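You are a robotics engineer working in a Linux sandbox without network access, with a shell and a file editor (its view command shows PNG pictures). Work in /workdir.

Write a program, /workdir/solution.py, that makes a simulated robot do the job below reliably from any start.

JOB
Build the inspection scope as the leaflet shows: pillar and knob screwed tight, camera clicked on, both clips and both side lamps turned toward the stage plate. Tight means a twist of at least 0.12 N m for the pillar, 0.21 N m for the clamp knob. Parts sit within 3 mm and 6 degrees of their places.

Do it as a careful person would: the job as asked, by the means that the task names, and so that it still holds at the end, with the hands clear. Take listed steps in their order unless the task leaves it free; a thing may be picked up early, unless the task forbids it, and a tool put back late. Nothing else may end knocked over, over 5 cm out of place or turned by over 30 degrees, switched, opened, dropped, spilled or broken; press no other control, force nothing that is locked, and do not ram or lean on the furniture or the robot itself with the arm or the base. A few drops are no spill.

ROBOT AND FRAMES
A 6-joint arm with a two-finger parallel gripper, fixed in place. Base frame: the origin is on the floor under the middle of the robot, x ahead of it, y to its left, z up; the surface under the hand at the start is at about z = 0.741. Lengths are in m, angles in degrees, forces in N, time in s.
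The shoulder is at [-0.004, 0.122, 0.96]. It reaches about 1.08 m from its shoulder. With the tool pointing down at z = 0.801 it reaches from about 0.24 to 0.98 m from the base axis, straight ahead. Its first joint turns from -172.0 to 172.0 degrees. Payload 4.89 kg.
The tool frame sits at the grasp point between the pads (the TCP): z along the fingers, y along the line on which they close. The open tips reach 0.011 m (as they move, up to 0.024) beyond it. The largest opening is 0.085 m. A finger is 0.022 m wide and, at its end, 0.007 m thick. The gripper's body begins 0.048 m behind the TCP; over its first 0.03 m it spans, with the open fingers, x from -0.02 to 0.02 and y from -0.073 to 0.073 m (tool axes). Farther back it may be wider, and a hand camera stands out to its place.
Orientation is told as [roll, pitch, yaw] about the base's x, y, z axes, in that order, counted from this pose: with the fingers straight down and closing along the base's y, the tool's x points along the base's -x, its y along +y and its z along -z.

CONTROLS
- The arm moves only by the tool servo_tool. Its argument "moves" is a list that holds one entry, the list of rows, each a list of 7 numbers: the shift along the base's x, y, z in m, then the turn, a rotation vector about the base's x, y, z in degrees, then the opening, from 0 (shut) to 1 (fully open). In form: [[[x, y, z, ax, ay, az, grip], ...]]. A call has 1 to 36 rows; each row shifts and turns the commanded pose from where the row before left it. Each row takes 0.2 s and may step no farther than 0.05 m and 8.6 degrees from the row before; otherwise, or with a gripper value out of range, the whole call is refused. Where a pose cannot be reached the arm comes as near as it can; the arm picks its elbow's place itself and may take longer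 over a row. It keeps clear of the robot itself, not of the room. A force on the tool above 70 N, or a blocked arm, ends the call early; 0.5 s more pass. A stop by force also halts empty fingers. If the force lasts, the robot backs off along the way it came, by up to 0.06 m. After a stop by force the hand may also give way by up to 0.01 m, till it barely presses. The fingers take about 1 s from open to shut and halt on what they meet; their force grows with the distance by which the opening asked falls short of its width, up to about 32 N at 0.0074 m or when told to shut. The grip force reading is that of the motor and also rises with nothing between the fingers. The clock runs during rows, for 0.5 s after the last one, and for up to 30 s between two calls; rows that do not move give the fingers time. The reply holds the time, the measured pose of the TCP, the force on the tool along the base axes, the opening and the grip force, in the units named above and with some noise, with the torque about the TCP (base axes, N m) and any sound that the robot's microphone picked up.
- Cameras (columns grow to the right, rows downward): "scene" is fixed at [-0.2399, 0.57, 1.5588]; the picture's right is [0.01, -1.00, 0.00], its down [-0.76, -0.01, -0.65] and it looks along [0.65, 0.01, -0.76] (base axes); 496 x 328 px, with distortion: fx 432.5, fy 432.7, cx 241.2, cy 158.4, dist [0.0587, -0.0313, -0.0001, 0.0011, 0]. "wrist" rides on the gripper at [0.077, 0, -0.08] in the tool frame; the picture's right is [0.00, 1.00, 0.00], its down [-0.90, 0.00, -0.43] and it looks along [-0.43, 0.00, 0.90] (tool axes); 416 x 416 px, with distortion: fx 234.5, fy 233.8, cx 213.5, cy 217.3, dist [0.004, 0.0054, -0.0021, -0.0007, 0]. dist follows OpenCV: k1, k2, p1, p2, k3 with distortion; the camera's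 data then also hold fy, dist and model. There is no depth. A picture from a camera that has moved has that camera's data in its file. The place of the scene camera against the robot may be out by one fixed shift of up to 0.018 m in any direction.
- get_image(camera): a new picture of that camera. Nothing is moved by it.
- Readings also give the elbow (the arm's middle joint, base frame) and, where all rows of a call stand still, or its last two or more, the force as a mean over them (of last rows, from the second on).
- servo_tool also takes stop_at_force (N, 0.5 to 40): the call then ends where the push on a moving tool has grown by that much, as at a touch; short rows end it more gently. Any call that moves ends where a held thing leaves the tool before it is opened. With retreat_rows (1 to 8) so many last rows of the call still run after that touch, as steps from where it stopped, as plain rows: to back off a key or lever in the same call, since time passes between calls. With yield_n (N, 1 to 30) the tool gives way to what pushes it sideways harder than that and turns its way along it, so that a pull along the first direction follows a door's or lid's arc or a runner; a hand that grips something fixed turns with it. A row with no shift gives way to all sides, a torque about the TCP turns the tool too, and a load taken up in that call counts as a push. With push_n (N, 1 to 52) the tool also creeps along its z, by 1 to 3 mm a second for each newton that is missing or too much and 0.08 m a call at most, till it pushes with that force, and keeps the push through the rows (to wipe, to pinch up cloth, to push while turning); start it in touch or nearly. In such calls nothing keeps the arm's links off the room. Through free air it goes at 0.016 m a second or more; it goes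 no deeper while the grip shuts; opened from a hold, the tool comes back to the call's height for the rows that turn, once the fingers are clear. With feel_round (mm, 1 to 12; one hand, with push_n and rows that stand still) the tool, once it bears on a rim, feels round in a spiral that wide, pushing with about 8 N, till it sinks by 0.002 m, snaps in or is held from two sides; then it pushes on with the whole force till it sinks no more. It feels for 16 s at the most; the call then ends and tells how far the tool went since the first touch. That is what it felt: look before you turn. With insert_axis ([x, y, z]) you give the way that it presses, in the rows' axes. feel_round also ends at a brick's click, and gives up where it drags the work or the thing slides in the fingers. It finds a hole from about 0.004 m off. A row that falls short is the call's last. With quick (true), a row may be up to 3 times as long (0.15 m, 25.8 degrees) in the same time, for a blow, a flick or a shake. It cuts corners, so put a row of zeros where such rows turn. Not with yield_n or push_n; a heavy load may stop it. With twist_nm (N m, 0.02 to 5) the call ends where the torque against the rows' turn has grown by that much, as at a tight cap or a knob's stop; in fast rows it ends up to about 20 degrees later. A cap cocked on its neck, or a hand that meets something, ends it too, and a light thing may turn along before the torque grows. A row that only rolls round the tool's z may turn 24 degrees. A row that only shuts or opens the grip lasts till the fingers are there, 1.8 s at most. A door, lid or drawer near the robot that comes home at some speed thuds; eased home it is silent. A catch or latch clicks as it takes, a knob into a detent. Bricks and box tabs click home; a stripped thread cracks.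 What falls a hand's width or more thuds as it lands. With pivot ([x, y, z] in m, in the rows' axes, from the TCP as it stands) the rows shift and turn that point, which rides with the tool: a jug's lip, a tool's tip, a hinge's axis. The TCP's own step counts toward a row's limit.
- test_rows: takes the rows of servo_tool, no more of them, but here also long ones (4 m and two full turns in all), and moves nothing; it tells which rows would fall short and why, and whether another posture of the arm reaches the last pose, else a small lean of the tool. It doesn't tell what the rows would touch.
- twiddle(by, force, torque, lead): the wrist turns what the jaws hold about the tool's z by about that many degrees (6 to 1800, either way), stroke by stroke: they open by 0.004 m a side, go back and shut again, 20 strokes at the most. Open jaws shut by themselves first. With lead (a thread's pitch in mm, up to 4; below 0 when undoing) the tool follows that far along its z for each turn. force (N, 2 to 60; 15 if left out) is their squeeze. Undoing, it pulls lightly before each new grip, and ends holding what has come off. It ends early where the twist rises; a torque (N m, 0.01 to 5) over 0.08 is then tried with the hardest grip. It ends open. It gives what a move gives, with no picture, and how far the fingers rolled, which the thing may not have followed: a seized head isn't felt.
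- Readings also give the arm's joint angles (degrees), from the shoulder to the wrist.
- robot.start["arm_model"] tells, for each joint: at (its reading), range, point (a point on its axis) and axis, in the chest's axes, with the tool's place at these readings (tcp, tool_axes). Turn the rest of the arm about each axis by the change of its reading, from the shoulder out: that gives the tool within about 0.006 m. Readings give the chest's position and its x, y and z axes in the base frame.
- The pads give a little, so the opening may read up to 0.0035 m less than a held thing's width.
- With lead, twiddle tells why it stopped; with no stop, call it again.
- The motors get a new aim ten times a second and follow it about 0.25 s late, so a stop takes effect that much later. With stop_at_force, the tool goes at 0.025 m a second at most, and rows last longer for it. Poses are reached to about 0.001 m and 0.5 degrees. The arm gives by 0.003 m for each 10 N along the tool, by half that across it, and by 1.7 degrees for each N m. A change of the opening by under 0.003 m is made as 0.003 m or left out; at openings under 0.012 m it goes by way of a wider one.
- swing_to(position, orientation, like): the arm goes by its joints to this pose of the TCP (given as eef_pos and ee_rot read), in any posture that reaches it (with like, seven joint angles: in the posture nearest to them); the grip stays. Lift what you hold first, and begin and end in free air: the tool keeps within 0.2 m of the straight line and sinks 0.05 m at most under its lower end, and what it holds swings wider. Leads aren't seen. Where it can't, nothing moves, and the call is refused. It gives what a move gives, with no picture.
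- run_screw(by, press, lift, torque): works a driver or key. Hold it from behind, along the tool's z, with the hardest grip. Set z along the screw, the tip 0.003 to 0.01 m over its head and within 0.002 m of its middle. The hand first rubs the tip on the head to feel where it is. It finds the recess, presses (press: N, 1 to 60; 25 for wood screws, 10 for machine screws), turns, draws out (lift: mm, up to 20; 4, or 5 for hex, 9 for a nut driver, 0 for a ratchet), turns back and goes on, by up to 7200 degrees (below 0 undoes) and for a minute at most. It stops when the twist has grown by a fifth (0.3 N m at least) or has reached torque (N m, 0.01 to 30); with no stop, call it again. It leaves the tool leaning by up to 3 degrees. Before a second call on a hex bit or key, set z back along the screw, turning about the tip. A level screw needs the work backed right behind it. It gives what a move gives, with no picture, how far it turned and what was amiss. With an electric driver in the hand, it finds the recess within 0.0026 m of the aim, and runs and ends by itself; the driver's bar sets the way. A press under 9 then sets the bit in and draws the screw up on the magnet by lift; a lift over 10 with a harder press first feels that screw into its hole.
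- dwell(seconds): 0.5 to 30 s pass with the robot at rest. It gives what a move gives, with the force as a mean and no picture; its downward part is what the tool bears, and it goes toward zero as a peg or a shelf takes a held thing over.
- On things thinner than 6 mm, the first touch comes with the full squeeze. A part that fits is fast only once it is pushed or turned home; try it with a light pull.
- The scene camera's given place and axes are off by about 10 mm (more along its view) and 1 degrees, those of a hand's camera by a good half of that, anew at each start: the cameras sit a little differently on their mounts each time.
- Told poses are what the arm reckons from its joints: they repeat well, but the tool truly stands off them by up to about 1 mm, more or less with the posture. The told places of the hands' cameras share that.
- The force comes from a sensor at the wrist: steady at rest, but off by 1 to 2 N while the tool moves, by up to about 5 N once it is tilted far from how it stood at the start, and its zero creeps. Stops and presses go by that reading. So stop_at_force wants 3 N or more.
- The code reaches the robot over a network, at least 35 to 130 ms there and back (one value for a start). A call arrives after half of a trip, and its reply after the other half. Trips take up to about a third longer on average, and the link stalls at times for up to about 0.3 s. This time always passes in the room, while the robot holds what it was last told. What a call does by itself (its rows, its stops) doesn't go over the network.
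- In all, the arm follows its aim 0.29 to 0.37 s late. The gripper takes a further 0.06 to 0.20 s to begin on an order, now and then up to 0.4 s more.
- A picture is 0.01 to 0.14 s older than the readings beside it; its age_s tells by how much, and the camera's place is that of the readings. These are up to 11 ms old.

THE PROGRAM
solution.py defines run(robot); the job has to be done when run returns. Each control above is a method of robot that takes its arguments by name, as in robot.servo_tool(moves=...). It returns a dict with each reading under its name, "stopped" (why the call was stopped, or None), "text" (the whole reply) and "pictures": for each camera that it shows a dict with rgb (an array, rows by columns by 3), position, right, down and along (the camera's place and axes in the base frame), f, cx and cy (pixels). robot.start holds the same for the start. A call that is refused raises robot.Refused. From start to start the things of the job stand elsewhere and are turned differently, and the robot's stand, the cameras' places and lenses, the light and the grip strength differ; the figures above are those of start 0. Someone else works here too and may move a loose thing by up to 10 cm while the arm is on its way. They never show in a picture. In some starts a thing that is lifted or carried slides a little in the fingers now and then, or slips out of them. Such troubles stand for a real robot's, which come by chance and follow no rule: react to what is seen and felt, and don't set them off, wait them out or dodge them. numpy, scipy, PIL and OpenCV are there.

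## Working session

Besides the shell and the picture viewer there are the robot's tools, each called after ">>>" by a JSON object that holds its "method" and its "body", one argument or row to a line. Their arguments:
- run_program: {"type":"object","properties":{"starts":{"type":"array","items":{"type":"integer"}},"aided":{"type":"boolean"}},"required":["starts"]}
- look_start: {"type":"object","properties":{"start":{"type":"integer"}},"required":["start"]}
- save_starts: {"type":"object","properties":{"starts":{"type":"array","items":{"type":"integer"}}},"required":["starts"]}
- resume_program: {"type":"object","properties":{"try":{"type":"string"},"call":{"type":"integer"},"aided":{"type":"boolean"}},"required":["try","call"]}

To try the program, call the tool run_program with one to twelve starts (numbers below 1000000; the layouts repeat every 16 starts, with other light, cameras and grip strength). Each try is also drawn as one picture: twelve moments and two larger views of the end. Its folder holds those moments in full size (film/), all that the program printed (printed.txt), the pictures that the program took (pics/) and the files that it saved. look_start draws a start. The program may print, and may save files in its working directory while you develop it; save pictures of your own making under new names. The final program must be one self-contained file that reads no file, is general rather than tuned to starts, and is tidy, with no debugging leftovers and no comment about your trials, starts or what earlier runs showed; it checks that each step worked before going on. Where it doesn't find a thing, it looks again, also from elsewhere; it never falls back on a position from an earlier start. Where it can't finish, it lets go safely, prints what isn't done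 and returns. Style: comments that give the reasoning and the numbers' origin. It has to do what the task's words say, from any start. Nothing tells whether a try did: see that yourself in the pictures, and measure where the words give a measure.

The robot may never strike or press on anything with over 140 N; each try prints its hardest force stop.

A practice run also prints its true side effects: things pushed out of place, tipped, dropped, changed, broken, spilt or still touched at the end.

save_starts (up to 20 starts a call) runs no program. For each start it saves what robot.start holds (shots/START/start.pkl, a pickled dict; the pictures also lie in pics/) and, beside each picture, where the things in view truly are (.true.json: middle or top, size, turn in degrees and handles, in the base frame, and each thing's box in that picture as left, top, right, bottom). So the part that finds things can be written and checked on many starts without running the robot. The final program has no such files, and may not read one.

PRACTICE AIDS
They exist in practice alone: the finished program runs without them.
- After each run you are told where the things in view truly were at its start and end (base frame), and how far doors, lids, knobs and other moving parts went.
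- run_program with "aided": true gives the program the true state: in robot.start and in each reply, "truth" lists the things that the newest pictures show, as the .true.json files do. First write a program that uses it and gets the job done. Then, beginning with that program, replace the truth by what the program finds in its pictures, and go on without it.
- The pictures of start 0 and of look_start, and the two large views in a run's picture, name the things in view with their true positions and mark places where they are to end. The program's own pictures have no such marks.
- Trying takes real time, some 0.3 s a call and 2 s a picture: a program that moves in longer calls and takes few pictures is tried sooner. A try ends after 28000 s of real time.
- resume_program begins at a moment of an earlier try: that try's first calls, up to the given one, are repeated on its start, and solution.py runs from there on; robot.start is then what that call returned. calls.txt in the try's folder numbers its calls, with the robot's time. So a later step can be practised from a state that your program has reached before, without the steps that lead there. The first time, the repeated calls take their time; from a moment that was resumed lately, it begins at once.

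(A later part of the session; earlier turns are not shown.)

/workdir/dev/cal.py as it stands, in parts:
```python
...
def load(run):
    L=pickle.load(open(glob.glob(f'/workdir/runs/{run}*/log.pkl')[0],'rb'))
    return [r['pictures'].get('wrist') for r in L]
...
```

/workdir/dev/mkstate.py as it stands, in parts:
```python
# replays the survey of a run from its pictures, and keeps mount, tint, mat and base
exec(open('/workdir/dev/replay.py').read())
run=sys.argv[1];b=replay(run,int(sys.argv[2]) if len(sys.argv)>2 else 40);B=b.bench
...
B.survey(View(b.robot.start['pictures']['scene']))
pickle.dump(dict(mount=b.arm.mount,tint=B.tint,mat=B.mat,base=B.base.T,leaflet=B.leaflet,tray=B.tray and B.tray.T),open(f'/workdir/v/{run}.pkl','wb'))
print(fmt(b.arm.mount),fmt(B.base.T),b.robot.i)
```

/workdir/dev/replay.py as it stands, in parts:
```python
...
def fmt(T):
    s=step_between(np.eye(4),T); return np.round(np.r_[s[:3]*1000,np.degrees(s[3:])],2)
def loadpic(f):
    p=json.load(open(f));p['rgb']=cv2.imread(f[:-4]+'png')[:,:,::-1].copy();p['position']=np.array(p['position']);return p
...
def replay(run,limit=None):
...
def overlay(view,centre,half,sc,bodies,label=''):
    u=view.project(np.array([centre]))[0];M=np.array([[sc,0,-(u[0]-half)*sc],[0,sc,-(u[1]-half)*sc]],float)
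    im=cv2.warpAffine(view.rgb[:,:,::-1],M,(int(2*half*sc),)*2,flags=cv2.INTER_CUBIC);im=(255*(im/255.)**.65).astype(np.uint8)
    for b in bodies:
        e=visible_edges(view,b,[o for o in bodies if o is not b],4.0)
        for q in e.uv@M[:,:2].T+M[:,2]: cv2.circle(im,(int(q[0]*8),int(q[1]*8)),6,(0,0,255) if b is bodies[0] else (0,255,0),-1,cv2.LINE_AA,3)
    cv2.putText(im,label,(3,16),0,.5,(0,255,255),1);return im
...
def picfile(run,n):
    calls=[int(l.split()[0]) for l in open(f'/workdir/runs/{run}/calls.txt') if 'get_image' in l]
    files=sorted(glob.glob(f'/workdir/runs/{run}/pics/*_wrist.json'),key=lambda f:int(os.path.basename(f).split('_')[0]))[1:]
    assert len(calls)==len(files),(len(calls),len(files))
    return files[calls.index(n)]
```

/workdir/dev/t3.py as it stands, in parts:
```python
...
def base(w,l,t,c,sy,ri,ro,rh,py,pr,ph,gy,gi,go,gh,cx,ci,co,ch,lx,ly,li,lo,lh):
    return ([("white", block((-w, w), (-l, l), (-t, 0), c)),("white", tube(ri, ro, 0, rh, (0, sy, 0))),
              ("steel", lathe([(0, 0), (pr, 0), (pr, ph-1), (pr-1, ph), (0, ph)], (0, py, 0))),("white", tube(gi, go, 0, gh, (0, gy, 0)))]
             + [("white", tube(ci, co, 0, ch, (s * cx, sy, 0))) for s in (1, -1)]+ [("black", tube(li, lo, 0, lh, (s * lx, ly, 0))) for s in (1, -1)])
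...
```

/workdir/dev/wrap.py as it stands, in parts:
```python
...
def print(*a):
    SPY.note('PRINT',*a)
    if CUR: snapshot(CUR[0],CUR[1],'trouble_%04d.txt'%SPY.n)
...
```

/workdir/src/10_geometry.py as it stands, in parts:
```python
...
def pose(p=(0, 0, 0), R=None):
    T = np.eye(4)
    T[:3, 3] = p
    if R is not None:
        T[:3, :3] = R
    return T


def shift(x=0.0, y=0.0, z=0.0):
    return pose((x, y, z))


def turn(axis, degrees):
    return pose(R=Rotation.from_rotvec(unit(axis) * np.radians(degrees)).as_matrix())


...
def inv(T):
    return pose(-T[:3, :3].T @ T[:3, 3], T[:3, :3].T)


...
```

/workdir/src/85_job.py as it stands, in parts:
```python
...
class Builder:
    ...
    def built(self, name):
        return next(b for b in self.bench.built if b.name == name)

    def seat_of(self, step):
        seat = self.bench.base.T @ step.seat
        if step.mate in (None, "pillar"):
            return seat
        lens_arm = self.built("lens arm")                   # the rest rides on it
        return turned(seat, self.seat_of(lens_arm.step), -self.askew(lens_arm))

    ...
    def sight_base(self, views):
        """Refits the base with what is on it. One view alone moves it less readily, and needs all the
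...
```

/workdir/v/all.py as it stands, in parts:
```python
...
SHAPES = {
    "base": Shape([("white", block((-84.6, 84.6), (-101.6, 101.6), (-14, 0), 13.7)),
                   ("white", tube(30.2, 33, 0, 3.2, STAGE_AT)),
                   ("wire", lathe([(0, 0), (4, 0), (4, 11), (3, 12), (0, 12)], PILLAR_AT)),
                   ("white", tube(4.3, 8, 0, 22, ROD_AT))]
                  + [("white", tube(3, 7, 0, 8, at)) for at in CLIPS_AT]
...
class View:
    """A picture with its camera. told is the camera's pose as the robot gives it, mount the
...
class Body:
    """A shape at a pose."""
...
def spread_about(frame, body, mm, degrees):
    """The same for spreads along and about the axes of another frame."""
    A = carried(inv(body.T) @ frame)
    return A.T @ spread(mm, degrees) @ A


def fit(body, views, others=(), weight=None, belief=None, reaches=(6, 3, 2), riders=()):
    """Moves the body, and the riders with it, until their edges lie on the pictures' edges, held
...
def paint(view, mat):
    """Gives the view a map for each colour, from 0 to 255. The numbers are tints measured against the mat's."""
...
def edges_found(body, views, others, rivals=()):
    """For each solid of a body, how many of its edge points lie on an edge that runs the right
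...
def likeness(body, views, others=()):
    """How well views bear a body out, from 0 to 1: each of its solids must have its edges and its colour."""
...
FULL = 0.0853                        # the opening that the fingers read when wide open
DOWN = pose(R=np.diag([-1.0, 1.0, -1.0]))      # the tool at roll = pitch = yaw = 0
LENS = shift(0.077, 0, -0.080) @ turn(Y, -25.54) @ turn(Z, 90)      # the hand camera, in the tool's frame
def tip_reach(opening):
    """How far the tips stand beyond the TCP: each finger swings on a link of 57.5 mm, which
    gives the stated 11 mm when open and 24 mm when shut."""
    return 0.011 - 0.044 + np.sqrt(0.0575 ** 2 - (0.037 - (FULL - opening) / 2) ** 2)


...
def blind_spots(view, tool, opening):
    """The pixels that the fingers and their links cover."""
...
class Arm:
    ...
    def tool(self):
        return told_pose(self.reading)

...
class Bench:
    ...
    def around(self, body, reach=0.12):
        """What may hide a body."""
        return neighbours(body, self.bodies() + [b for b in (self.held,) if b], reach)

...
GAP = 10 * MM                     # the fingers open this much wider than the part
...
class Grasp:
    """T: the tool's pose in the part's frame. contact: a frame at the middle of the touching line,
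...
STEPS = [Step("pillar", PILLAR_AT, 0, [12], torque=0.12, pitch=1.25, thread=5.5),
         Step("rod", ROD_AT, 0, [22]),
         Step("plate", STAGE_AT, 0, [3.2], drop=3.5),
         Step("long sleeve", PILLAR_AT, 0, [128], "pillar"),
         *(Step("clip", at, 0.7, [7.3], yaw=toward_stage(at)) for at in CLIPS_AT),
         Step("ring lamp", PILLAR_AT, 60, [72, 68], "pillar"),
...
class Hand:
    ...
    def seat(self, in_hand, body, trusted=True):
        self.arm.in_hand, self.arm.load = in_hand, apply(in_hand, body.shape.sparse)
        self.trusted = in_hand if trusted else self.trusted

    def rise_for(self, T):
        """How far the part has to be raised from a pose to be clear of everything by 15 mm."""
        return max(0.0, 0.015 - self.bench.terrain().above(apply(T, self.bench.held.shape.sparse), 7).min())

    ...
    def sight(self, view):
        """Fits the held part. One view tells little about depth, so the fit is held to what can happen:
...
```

```bash
cd /workdir; cat > dev/off.py <<'E'
exec(open('/workdir/dev/replay.py').read())
def setup(run):
    global b,B,arm,S,RUN
    RUN=run;S=pickle.load(open(f'/workdir/v/{run}.pkl','rb'));b=replay(run);B=b.bench;arm=b.arm
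    arm.mount,B.tint,B.mat,B.leaflet=S['mount'],S['tint'],S['mat'],S['leaflet'];B.base=Body(SHAPES['base'],S['base'],'base');B.missing=[]
    return b
def build(n):
    B.built=[]
    for s in STEPS[:n]:
        p=Body(SHAPES[s.name],B.base.T@s.seat,s.name);p.step,p.seat=s,s.seat;B.built.append(p)
def getview(n,opening=FULL):
    v=View(loadpic(picfile(RUN,n)),arm.mount);v.tool,v.opening=v.told@inv(LENS),opening;v.blind=blind_spots(v,v.tool,opening);v.n=n
    return paint(v,B.tint)
E
cat > dev/t50.py <<'E'
exec(open('/workdir/dev/off.py').read())
setup('033_start63');build(4);step=STEPS[4]
V=[getview(n,0.011+GAP) for n in (258,260)]
b.sight_base(V);seat=b.seat_of(step)
print(fmt(seat))
ims=[]
for T0 in (seat,seat@shift(z=0.007),seat@shift(0.003,0,0.007)@turn(Y,12),seat@shift(0.003,0,0.007)):
    p=Body(SHAPES['clip'],T0,'clip');fit(p,V,B.around(p),spread_about(pose(p.middle),p,(2,2,1),3),reaches=(6,3,2))
    print(fmt(inv(seat)@T0),'->',fmt(inv(seat)@p.T),likeness(p,V,B.around(p)),[round(likeness(p,[v],B.around(p)),2) for v in V])
    ims.append(np.vstack([overlay(v,p.middle,40,3.5,[p,B.base]) for v in V]))
cv2.imwrite('/workdir/v/a.png',np.hstack(ims))
for n in (241,243,246,249,252,258):
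    v=getview(n);print(n,fmt(inv(seat)@v.tool@DOWN),fmt(inv(seat)@v.tool@shift(z=tip_reach(0.011)))[:3])
E
python dev/t50.py
```

```text
[349.62 724.75 756.12  -0.19   0.05 -47.77]
[0. 0. 0. 0. 0. 0.] -> [ 2.46  0.5  -0.64 -0.49 -1.92 -0.77] 0.4952013893679584 [0.28, 0.6]
[0. 0. 7. 0. 0. 0.] -> [ 3.14  0.57  7.94  1.26 -4.22 -0.74] 0.36420624371929533 [0.28, 0.37]
[ 3.  0.  7. -0. 12.  0.] -> [ 4.41  0.51  8.4   0.64 14.57 -0.64] 0.7192418278157223 [0.65, 0.73]
[3. 0. 7. 0. 0. 0.] -> [ 4.54  0.6   3.82  0.9  -6.96 -0.85] 0.46789523591146925 [0.34, 0.49]
241 [ 361.71 -169.82   32.44   -7.33   12.66   58.82] [ 358.72 -174.93    8.66]
243 [-0.4   0.26 75.49  0.35  0.48 -0.2 ] [-0.61  0.41 50.99]
246 [-0.16 -0.17 45.01  0.1  -0.2  -0.21] [-0.07 -0.13 20.51]
249 [-0.16 -0.17 45.    0.1  -0.2  -0.2 ] [-0.08 -0.13 20.5 ]
252 [16.72  0.56 54.58  0.23 30.08  0.27] [ 4.44  0.62 33.37]
258 [27.2   0.   56.78  0.22 30.05  0.28] [14.93  0.06 35.57]
```

View /workdir/v/a.png

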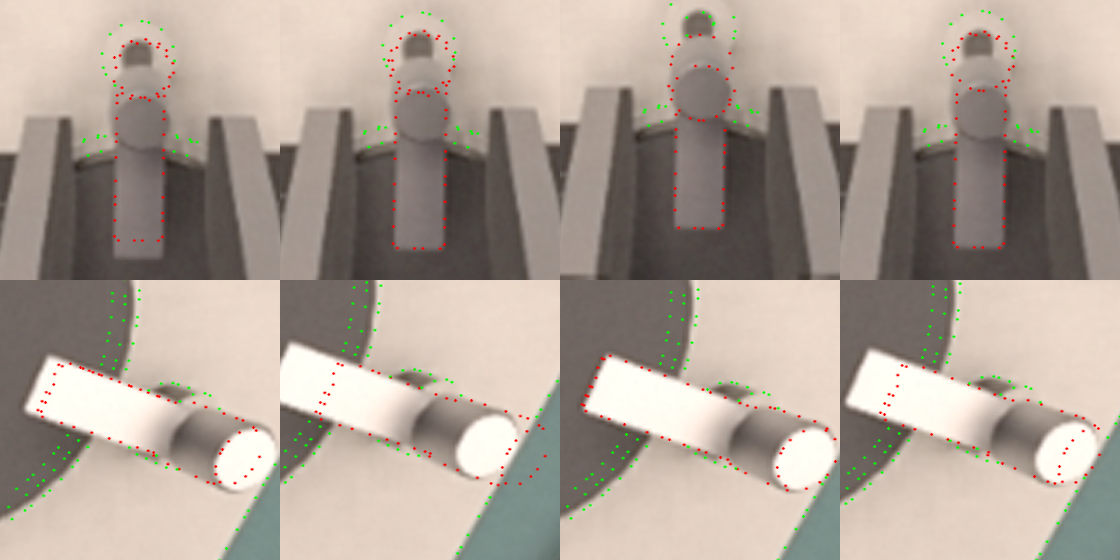

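```bash
cd /workdir; cat src/70_grasp.py | sed -n 1,110p
```

```text
# ---------------------------------------------------------------- choosing a grasp

class Hold:
    """A line in a part, along the z of a frame, on which the pads may close; measures in mm.
    flats: the only turns of the hand about it that meet flat sides squarely."""

    def __init__(self, low, high, width, frame=np.eye(4), flats=None, price=0.0):
        self.low, self.high, self.width, self.frame, self.flats, self.price = low, high, width, frame, flats, price


HOLDS = {
    "pillar": [Hold(45, 126, 20)], "rod": [Hold(50, 131, 8)], "plate": [Hold(0, 8, 57.8)], "washer": [Hold(0, 6, 30)],
    "long sleeve": [Hold(0, 60, 30)], "short sleeve": [Hold(0, 30, 30)], "knob": [Hold(13.5, 25.4, 32)],
    "lens": [Hold(48, 72.8, 46), Hold(74, 94, 34, price=0.5), Hold(0, 48, 38, price=1)],
    "camera": [Hold(6, 46, 46, flats=(0, 90, 180, 270))],
    "ring lamp": [Hold(0, 18, 21.6, shift(y=-0.03), (90, 270)), Hold(0, 18, 72, shift(y=-0.08), price=3)],
    "lens arm": [Hold(0, 22, 21.6, shift(y=-0.035), (90, 270)), Hold(0, 22, 52, shift(y=-0.08), price=3)],
    # The second holds of these serve to fetch a part that lies crosswise at the end of the reach.
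    "clip": [Hold(8.5, 19.5, 11), Hold(16, 32, 0.9, shift(z=0.00785) @ turn(Y, 90), (90, 270), 6)],
    "lamp": [Hold(13, 37, 14.8), Hold(3.5, 17.7, 13.8, shift(0.0133, 0, 0.0674) @ turn(Y, 126.5), price=6)],
    "adapter": [Hold(16, 36, 32), Hold(-8, 8, 40, shift(z=0.02) @ turn(Y, 90), (90, 270), 4)],
}
HALF_OVER = {"clip": (1, 0, -0.6)}      # let go with this side down, it tips onto its pin; the others rest on their sides
GAP = 10 * MM                     # the fingers open this much wider than the part

# Clearances to the side and below (mm) with the price of making do with them: for the fingers, and the rest.
FINGER_ROOM = ((3, 2.0, 0.0), (1, 1.5, 0.5), (1, 0.8, 1.5), (0, 0.6, 3.0))
HAND_ROOM = ((15, 10, 0.0), (7, 5, 0.7), (3, 3, 2.0))


class Grasp:
    """T: the tool's pose in the part's frame. contact: a frame at the middle of the touching line,
    with y along the closing line. back: how far the tool draws back to be clear of the part.
    start, goal: the part's poses where it is taken and where it is set down."""

    def __init__(self, T, contact, width, back, start, goal, cost):
        self.T, self.contact, self.width, self.back = T, contact, width, back
        self.start, self.goal, self.cost = start, goal, cost


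def way_out(shape, T, width):
    return max(0.02, tip_reach(width) + 0.008 - apply(inv(T), shape.corners)[:, 2].min())


@functools.lru_cache(maxsize=None)
def placings(hold, lean):
    """Ways to lay the pads on a part with the tool leaning (toward the camera's far side): the tool's
    poses in the frame of the held line, the heights of contact, and prices, the best first."""
    low, high, width = hold.low, hold.high, hold.width
    R = (turn(Y, lean) @ DOWN)[:3, :3]
    fine = 1.0 if width < 12 else 2.0
    asides = np.arange(-12, 13, fine) if lean else np.zeros(1)
    heights = np.arange(low - 10, high + 8, max(0.5 * fine if lean else 0.5, (high - low) / 25))
    tips = np.array([(u, 0, z) for u in asides for z in heights])
    line = np.linspace(low, high, 200)
    on_pad = (line[None, :, None] * Z - tips[:, None]) @ R
    touch = (np.abs(on_pad[..., 0]) < 10) & (on_pad[..., 2] < -0.5) & (on_pad[..., 2] > -35)
    length = touch.mean(1) * (high - low)
    good = length > min(4.5, 0.3 * (high - low))
    tips, touch, on_pad, length = tips[good], touch[good], on_pad[good], length[good]
    height = (touch * line).sum(1) / touch.sum(1)
    middle = (on_pad * touch[..., None]).sum(1) / touch.sum(1)[:, None]
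    # A long touching line near the pad's middle holds best; a deep grasp only hides the part. With
    # less than 6 mm the pads' rounded ends ride up on the chamfer and squeeze the part out.
    price = (3 * np.maximum(1 - length / min(18, high - low), 0) + 2 * np.maximum(6 - length, 0) + np.abs(middle[:, 0]) / 12
             + np.maximum(2.5 + on_pad[..., 2].min(1, where=touch, initial=0) / 2.5, 0) * 2
             + np.maximum(-middle[:, 2] - 11, 0) / 15)
    order = np.argsort(price)
    return poses_of(tips[order] * MM - R[:, 2] * tip_reach(width * MM), R), height[order] * MM, price[order]


def misses_part(shape, T, width):
    """Whether the hand touches the part with its pads only, both when shut and on its way in."""
    points = apply(inv(T), shape.sparse)
    points[:, 1] = np.abs(points[:, 1])
    swept = np.concatenate([points[::2] + Z * d for d in (0.004, 0.01, 0.018, 0.03, 0.045)])
    return all(box.distance(cloud).min() > (0.6 if k < 2 else 2.5) * MM
               for cloud, opening in ((points, width + 2 * MM), (swept, width + GAP))
               for k, box in enumerate(hand_boxes(round(opening * 1e4))))


def crowding(T, terrain, width):
    """The price of the tightness round the hand at each pose, open and shut; infinite where it doesn't fit."""
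    total = np.zeros(len(T))
    for kind, rooms in enumerate((FINGER_ROOM, HAND_ROOM)):
        points = np.concatenate([hand_points(round(w / MM))[kind][::1 + kind] for w in (width, width + GAP)])
        price, left = np.full(len(T), np.inf), np.isfinite(total)
        for margin, height, cost in reversed(rooms):
            left[left] = terrain.clears(T[left], points[::9], margin, height)
            left[left] = terrain.clears(T[left], points, margin, height)
            price[left] = cost
        total += price
    return total


def can_leave(kinematics, terrain, T, width, back):
    """Whether the open hand can come and go along its own axis."""
    path = np.array([T @ shift(z=-d) for d in np.linspace(0, back, 7)[1:]])
    fingers, rest = hand_points(round((width + GAP) / MM))
    return (terrain.clears(path, fingers, 1, 0.5).all() and terrain.clears(path, rest, 3, 3).all()
            and np.isfinite(kinematics.strain(path, terrain)).all())


def awkwardness(kinematics, terrain, T, rise):
    """The price of tool poses for the arm, there and so much higher, and of their lean and slant."""
    flat = T.reshape(-1, 4, 4)
    higher = flat.copy()
    higher[:, 2, 3] += rise
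```

```bash
cd /workdir; cat > dev/t51.py <<'E'
exec(open('/workdir/dev/off.py').read())
setup('033_start63');build(4);step=STEPS[4]
seat=b.seat_of(step);hand=b.hand
V={n:getview(n,0.0105) for n in (243,246,249,252)}
part=seat@shift(z=0.0113)
in_hand=inv(V[246].tool)@part
body=Body(SHAPES['clip'],part,'clip');B.held=body
contact=shift(z=0.0145)@turn(Z,0)@DOWN
hand.grasp=Grasp(inv(in_hand),contact,0.011,0.02,part,part,0)
hand.seat(in_hand,body)
Arm.opening=property(lambda s:0.0105)
old=has_shifted
def has_shifted(o,n,view,others):
    r=old(o,n,view,others)
    (won, fresh), (kept, stale) = (edges_found(a, [view], others, [b]).sum(1) for a, b in ((n, o), (o, n)))
    print('   ',r,'%.2f -> %.2f'%(o.likeness,n.likeness),fmt(inv(o.T)@n.T),np.round([won,fresh,kept,stale],1));return r
ims=[]
for n,v in V.items():
    b.sight_base([v]);hand.sight(v);print(n,'%.2f'%body.likeness,fmt(inv(in_hand)@arm.in_hand),hand.rise_for(body.T))
    ims.append(overlay(v,body.middle,40,3.5,[body,B.base],str(n)))
cv2.imwrite('/workdir/v/a.png',np.hstack(ims))
E
python dev/t51.py
```

```text
    False 0.43 -> 0.44 [-0.02 -0.22  0.09 -0.04  0.08  0.08] [2.  3.  0.3 1. ]
243 0.43 [ 0.11 -0.3   0.15 -0.04  0.02 -0.8 ] 0.0
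    False 0.23 -> 0.28 [ 0.34 -0.14 -0.9  -0.01 -1.48 -1.22] [2.8 6.  0.2 5. ]
    False 0.23 -> 0.26 [  7.23   0.13 -13.76  -0.59 -29.59   1.33] [ 8.8 33.   4.9 22. ]
    False 0.23 -> 0.27 [  4.07   0.17  -9.48  -0.35 -18.11   1.33] [ 6.6 24.   4.1 17. ]
    False 0.23 -> 0.27 [  4.73   0.17 -10.09  -0.26 -18.3    1.19] [ 6.9 25.   4.1 17. ]
246 0.23 [ 0.2  -0.08  0.22 -0.02 -0.27  0.45] 0.010763931144971636
    False 0.36 -> 0.37 [ 0.42 -0.06 -1.1  -0.01 -1.78  0.11] [0.4 3.  0.  2. ]
    False 0.36 -> 0.42 [  3.54   0.09  -8.44   0.29 -15.43   0.  ] [ 6.4 18.   3.8 19. ]
249 0.36 [ 0.27 -0.12  0.25 -0.02 -0.44 -1.  ] 0.010743162540994042
    False 0.45 -> 0.50 [-0.02 -0.16  0.01 -0.02  0.06  0.2 ] [1. 1. 0. 0.]
252 0.45 [ 0.25 -0.3   0.2  -0.03 -0.49 -0.72] 0.006205495339900544
```

View /workdir/v/a.png

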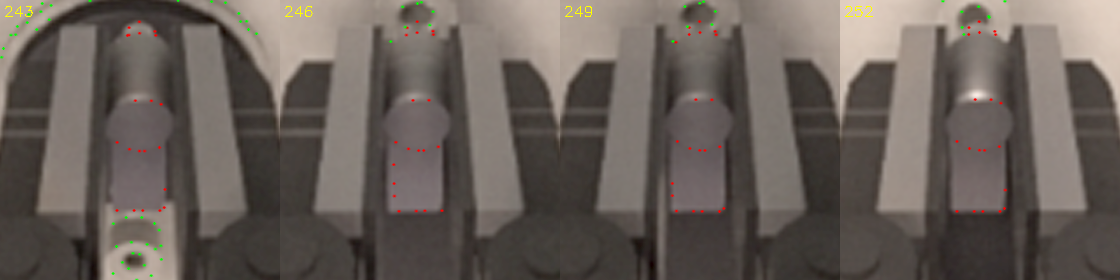

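```bash
cd /workdir; grep -v get_image runs/033_start59/calls.txt | awk '$2>1180 && $2<1320 {printf "%s:%s ", $1,$2}'; python - <<'E'
import json,glob,os,numpy as np
run='033_start59'
calls=[int(l.split()[0]) for l in open(f'/workdir/runs/{run}/calls.txt') if 'get_image' in l]
files=sorted(glob.glob(f'/workdir/runs/{run}/pics/*_wrist.json'),key=lambda f:int(os.path.basename(f).split('_')[0]))[1:]
for n,f in zip(calls,files):
    if 425<n<480:
        p=json.load(open(f));print(n,os.path.basename(f),p['position'],p['along'])
E
ls runs/033_start59/film
```

```text
431:1180.3 432:1184.5 434:1186.0 435:1188.9 436:1191.0 437:1192.7 438:1196.1 439:1197.8 440:1200.9 441:1203.1 443:1205.6 445:1207.7 446:1210.9 448:1212.3 449:1214.3 450:1216.4 451:1218.1 452:1235.5 453:1237.0 454:1239.2 455:1244.4 457:1246.8 459:1249.7 461:1252.2 463:1257.4 465:1262.3 467:1264.8 469:1267.1 471:1270.5 472:1273.8 474:1275.3 475:1277.8 476:1279.9 477:1281.7 478:1283.8 480:1285.9 481:1287.7 482:1289.4 483:1292.1 484:1296.1 486:1298.4 488:1301.4 490:1304.1 492:1310.7 494:1312.9 496:1316.2 498:1319.5 426 470_wrist.json [0.392, 0.6034, 1.0814] [0.2746, 0.3308, -0.9029]
428 472_wrist.json [0.2937, 0.7035, 1.0308] [0.4391, 0.1493, -0.886]
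430 474_wrist.json [0.5457, 0.5693, 0.9898] [-0.1049, 0.3666, -0.9244]
433 477_wrist.json [0.3407, 0.5474, 0.9838] [0.4745, 0.528, -0.7043]
442 487_wrist.json [0.3932, 0.6005, 1.0801] [0.2768, 0.3302, -0.9025]
444 489_wrist.json [0.2951, 0.7003, 1.0301] [0.4387, 0.1511, -0.8859]
447 492_wrist.json [0.3932, 0.6123, 1.0297] [0.3024, 0.3074, -0.9023]
456 501_wrist.json [0.423, 0.6369, 1.059] [0.2785, 0.3281, -0.9026]
458 503_wrist.json [0.3442, 0.7017, 1.0206] [0.6187, 0.2729, -0.7367]
460 505_wrist.json [0.3938, 0.6007, 1.0804] [0.2788, 0.3329, -0.9008]
462 507_wrist.json [0.5292, 0.5296, 1.0254] [0.0048, 0.5871, -0.8095]
464 510_wrist.json [0.2706, 0.6547, 0.9793] [0.5104, 0.3744, -0.7741]
466 512_wrist.json [0.25, 0.4209, 1.0392] [0.2537, 0.35, -0.9018]
468 514_wrist.json [0.2379, 0.482, 0.9023] [0.2537, 0.3499, -0.9018]
470 516_wrist.json [0.3179, 0.3803, 0.876] [0.2119, 0.6609, -0.7199]
473 519_wrist.json [0.3159, 0.3352, 0.8] [-0.2176, 0.9173, -0.3335]
479 525_wrist.json [0.309, 0.3637, 0.7839] [-0.2253, 0.916, -0.3321]
00_0s.png
01_25s.png
02_86s.png
03_111s.png
04_205s.png
05_333s.png
06_437s.png
07_603s.png
08_763s.png
09_1006s.png
10_1396s.png
11_1498s.png
```

```bash
cd /workdir; python - <<'E'
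import cv2,numpy as np,json,glob,os
run='033_start59'
calls=[int(l.split()[0]) for l in open(f'/workdir/runs/{run}/calls.txt') if 'get_image' in l]
files=sorted(glob.glob(f'/workdir/runs/{run}/pics/*_wrist.json'),key=lambda f:int(os.path.basename(f).split('_')[0]))[1:]
ims=[]
for n,f in zip(calls,files):
    if 466<=n<=492:
        p=json.load(open(f));print(n,p['position'],p['along']);im=cv2.imread(f[:-4]+'png');cv2.putText(im,str(n),(3,16),0,.6,(0,255,255),2);ims.append(im)
ims=ims[:8]
cv2.imwrite('v/a.png',np.vstack([np.hstack(ims[:4]),np.hstack(ims[4:8])]))
E
sed -n 110,235p src/70_grasp.py; cat src/55_terrain.py
```

```text
466 [0.25, 0.4209, 1.0392] [0.2537, 0.35, -0.9018]
468 [0.2379, 0.482, 0.9023] [0.2537, 0.3499, -0.9018]
470 [0.3179, 0.3803, 0.876] [0.2119, 0.6609, -0.7199]
473 [0.3159, 0.3352, 0.8] [-0.2176, 0.9173, -0.3335]
479 [0.309, 0.3637, 0.7839] [-0.2253, 0.916, -0.3321]
485 [0.2569, 0.4301, 0.9829] [0.2534, 0.3526, -0.9008]
487 [0.3474, 0.4089, 0.9833] [0.3146, 0.3012, -0.9002]
489 [0.1897, 0.357, 0.9833] [0.2285, 0.3685, -0.9011]
491 [0.2344, 0.526, 0.9832] [0.2128, 0.3762, -0.9017]
    higher[:, 2, 3] += rise
    lean, slant = np.degrees(np.arccos(np.clip(-flat[:, 2, 2], -1, 1))), np.degrees(np.arcsin(np.abs(flat[:, 2, 1]).clip(0, 1)))
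    price = np.where((lean < 66) & (slant < 17), lean / 30 + np.maximum(lean - 48, 0) / 8 + slant / 8, np.inf)
    for poses in (flat, higher):
        some = np.isfinite(price)
        price[some] += kinematics.strain(poses[some], terrain) / 2 if some.any() else 0
    return price.reshape(T.shape[:-2])


def choose_grasp(kinematics, terrain, name, starts, goals, rise, straight=False, via=()):
    """The best grasp that serves both to take a part at one of the starts and to set it down at one
    of the goals, all (pose, price); None if there is none. rise: from how high it has to come down.
    straight: along its axis only. via: poses that it must pass too. The terrain leaves the part out."""
    if not starts or not goals:
        return None
    shape, ways = SHAPES[name], []
    for hold in HOLDS[name]:
        up = (starts[0][0] @ hold.frame)[2, :3]
        level = np.degrees(np.arctan2(up[1], up[0])) if abs(up[2]) < 0.999 else 0      # closes level
        turns = np.arange(0, 360, 15) if abs(up[2]) > 0.5 else np.add.outer((0, 180), (0, -7, 7, -14, 14)).ravel()
        ways += [(hold, a, lean) for a in hold.flats or level + turns for lean in range(-180, 180, 5)]
    frames = np.array([hold.frame @ turn(Z, a) for hold, a, _ in ways])
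    rough = frames @ np.array([shift(z=max(hold.high - 12, (hold.low + hold.high) / 2) * MM) @ turn(Y, lean) @ DOWN
                               @ shift(z=-0.016) for hold, _, lean in ways])
    ends = [np.array([T for T, _ in end]) for end in (starts, goals)]
    usable = np.all([(end[0] @ rough)[:, 2, 2] < -0.35 for end in ends], axis=0)
    ways, frames, rough = [way for way, u in zip(ways, usable) if u], frames[usable], rough[usable]
    if not ways:
        return None
    tools = [end[None] @ rough[:, None] for end in ends]
    prices = [awkwardness(kinematics, terrain, T, height) + np.array([price for _, price in end])
              for T, height, end in zip(tools, (0.03, rise), (starts, goals))]
    sight = tools[1][..., 2, :3] @ unit(LENS[:3, 3] - 0.03 * Z)        # how steeply the camera sees the part
    prices[1] += 1.5 * np.maximum(0.6 - sight, 0)
    if straight:                                                       # screwing is easiest along the axis
        prices[1] += np.where(tools[1][..., 2, 2] < -0.999, 0, 4)
        prices[1] += np.abs(kinematics.solve(tools[1].reshape(-1, 4, 4))[2].reshape(sight.shape)) / 100
    bounds, best = prices[0].min(1) + prices[1].min(1) + [hold.price for hold, _, _ in ways], None
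    for k in np.argsort(bounds)[:np.isfinite(bounds).sum()]:
        limit = best.cost - 0.1 if best else np.inf
        if bounds[k] > limit - 0.2:
            break
        poses, heights, price = placings(ways[k][0], ways[k][2])
        poses, width = frames[k] @ poses, ways[k][0].width * MM
        lever = (apply(frames[k], heights[:, None] * Z) - shape.mass_centre) @ ends[0][0][:2, :3].T
        price = price + bounds[k] + np.maximum(np.linalg.norm(lever, axis=1) - 0.025, 0) / 0.02      # its weight turns it
        chosen = np.zeros((2, len(poses)), int)
        for side, end in enumerate(ends):
            extra, least = prices[side][k] - prices[side][k].min(), np.full(len(poses), np.inf)
            for e in np.argsort(extra)[:min(14, np.isfinite(extra).sum())]:
                open_ = np.nonzero((price + extra[e] < limit) & (extra[e] < least - 0.05))[0]
                total = extra[e] + crowding(end[e] @ poses[open_], terrain, width)
                if np.isfinite(total).any():
                    T = poses[open_[total.argmin()]]
                    if can_leave(kinematics, terrain, end[e] @ T, width, way_out(shape, T, width)):
                        better = total < least[open_]
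                        least[open_[better]], chosen[side, open_[better]] = total[better], e
            price = price + least
        for T in via:
            some = price < limit
            price[some] += crowding(T @ poses[some], terrain, width) / len(via)
        for i in np.argsort(price)[:(price < limit).sum()]:
            start, goal = ends[0][chosen[0, i]], ends[1][chosen[1, i]]
            back = way_out(shape, poses[i], width)
            if misses_part(shape, poses[i], width) and all(can_leave(kinematics, terrain, T @ poses[i], width, back)
                                                           for T in (start, goal)):
                best = Grasp(poses[i], frames[k] @ shift(z=heights[i]), width, back, start, goal, price[i])
                break
    return best


def free_spots(terrain, mat, foot, count=4):
    """Places on the bare mat, far from everything and within easy reach."""
    bare = (np.abs(terrain.maps[0][::5, ::5]) < 0.5 * MM).astype(np.uint8)
    room = cv2.distanceTransform(bare, cv2.DIST_L2, 5) * 5 * MM
    rows, columns = np.indices(bare.shape)
    places = apply(mat, np.dstack([columns * 5 * MM + terrain.LOW[0], rows * 5 * MM + terrain.LOW[1], 0 * rows]))
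    merit = np.minimum(room, 0.1) - 0.15 * np.abs(np.linalg.norm((places - foot)[..., :2], axis=2) - 0.65) - (room < 0.02)
    spots = []
    for _ in range(count):
        spots.append(places.reshape(-1, 3)[merit.argmax()])
        merit[np.linalg.norm(places - spots[-1], axis=2) < 0.07] -= 1
    return spots


def stations(terrain, spots, name, rest, spin=360):
    """Poses, with prices, in which a part can be put down on the way, resting like this. spin: the step
    between the yaws of a round part that stands."""
    shape, found = SHAPES[name], []
    for spot in spots:
        for yaw in range(0, 360, spin if name in ROUND and abs(rest[2, 2]) > 0.999 else 20):
            T = pose(spot) @ turn(Z, yaw) @ rest
            under = apply(T, shape.sparse) * (1, 1, 0) + Z * spot[2]
            if terrain.above(under, 7).min() > -0.5 * MM:
                found.append((T, 0.0 if terrain.above(under, 25).min() > -0.5 * MM else 0.7))
    return found


def plan_move(kinematics, terrain, mat, body, goals, rise, straight):
    """The grasp for a part's next move: to one of the goals, or, where that is impossible or much
    harder, to a free spot from which it goes better. Gives the grasp, or None, and which of the two it is."""
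    name, here, final = body.name, [(body.T, 0.0)], tilt_of(body.T) < 135
    spots = free_spots(terrain, mat, kinematics.foot)
    rests = [body.shape.resting(-body.T[2, :3])]
    if not final:                                           # upside down: it takes two grasps to turn it over
        goals, rise, straight = stations(terrain, spots, name, body.shape.touching(HALF_OVER.get(name, X))), 0.03, False
    elif name not in ("clip", "lamp", "rod") and tilt_of(body.T) > 20:
        rests.append(np.eye(4))
    best = choose_grasp(kinematics, terrain, name, here, goals, rise, straight)
    price = best.cost if best else np.inf
    if price < (4 if straight else 5.5) + 4 * body.stops:
        return best, final
    for rest in rests:
        options = stations(terrain, spots, name, rest)
        for _ in range(4):
            second = choose_grasp(kinematics, terrain, name, options, goals, rise, straight)
            if not second or second.cost + 1.5 > price:
                break
            first = choose_grasp(kinematics, terrain, name, here, [(second.start, 0.0)] + [
                (second.start @ turn(Z, a), 0.0) for a in range(15, 360, 15) if name in ROUND], 0.03)
            if first and max(first.cost, second.cost) + 1.5 < price:
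                best, final, price = first, False, max(first.cost, second.cost) + 1.5
                break
            options = [(T, p) for T, p in options if turn_between(T, second.start) > 25
                       or np.linalg.norm((T - second.start)[:3, 3]) > 0.06]
    return best, final


# ---------------------------------------------------------------- what is in the way

class Terrain:
    """The height of all that stands on the bench, on a millimetre grid in the mat's frame, and the
    same with everything grown by margins. What is clear of it stays clear when lifted straight up.
    unknown: the height of things not yet found, which may be anywhere on the bench."""
    LOW, SIZE = np.array([-0.62, -0.46]), (900, 1200)
    MARGINS = (1, 3, 7, 15, 25)

    def __init__(self, mat, bodies, unknown=-1.0):
        self.back = inv(mat)
        tri = np.concatenate([apply(self.back @ b.T, b.shape.triangles) for b in bodies])
        tri = tri[np.cross(tri[:, 1] - tri[:, 0], tri[:, 2] - tri[:, 0])[:, 2] > 1e-10]
        tops = tri[:, :, 2].max(1)
        cells = np.round((tri[:, :, :2] - self.LOW) / MM * 16).astype(np.int32)
        height = np.full(self.SIZE, -MAT_THICKNESS, np.float32)
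        for i in np.argsort(tops):
            cv2.fillConvexPoly(height, cells[i], float(tops[i]), shift=4)
        self.known = height.copy()
        height[60:860] = np.maximum(height[60:860], unknown)
        self.maps = {0: height}
        for margin in range(1, self.MARGINS[-1] + 1):       # crosses and squares by turns grow it roundly
            height = cv2.dilate(height, cv2.getStructuringElement((cv2.MORPH_RECT, cv2.MORPH_CROSS)[margin % 2], (3, 3)))
            if margin in self.MARGINS:
                self.maps[margin] = height
        # The lowest place for the middle of a link: a ball of 46 mm, and 10 mm to spare.
        r2 = 0.053 ** 2 - ((np.indices((23, 23)) - 11) ** 2).sum(0) * (5 * MM) ** 2
        self.for_links = ndimage.grey_dilation(self.maps[3][::5, ::5], footprint=r2 > 0,
                                               structure=np.sqrt(np.maximum(r2, 0)), mode="nearest")

    def _above(self, points, heights, pitch):
        p = apply(self.back, points)
        column = np.clip((p[..., 0] - self.LOW[0]) / pitch + 0.5, 0, heights.shape[1] - 1).astype(int)
        row = np.clip((p[..., 1] - self.LOW[1]) / pitch + 0.5, 0, heights.shape[0] - 1).astype(int)
        return p[..., 2] - heights[row, column]

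    def above(self, points, margin=0):
        """How high points are over what lies within margin mm of them."""
        return self._above(points, self.maps[margin], MM)

    def carrying(self, shape, T):
        """The pose T of a shape, raised or lowered onto the ground that lies under most of it."""
        points = apply(T, shape.skin[::3])
        return moved(T, Z * (np.median(points[:, 2] - self.above(points)) - apply(T, shape.corners)[:, 2].min()))

    def link_gap(self, balls):
        return self._above(balls, self.for_links, 5 * MM).min(-1)

    def clears(self, T, points, margin, height):
        """For each pose, whether its points keep margin mm to the side and height mm over everything."""
        return self.above(spread_out(T, points), margin).min(1) > height * MM

    def in_sight(self, eye, target, near):
        """Whether nothing stands between the eye and the last stretch, near, before the target."""
        ray = target + unit(eye - target) * np.arange(near, np.linalg.norm(eye - target), 3 * MM)[:, None]
        return bool(self._above(ray, self.known, MM).min(initial=1) > 0)
```

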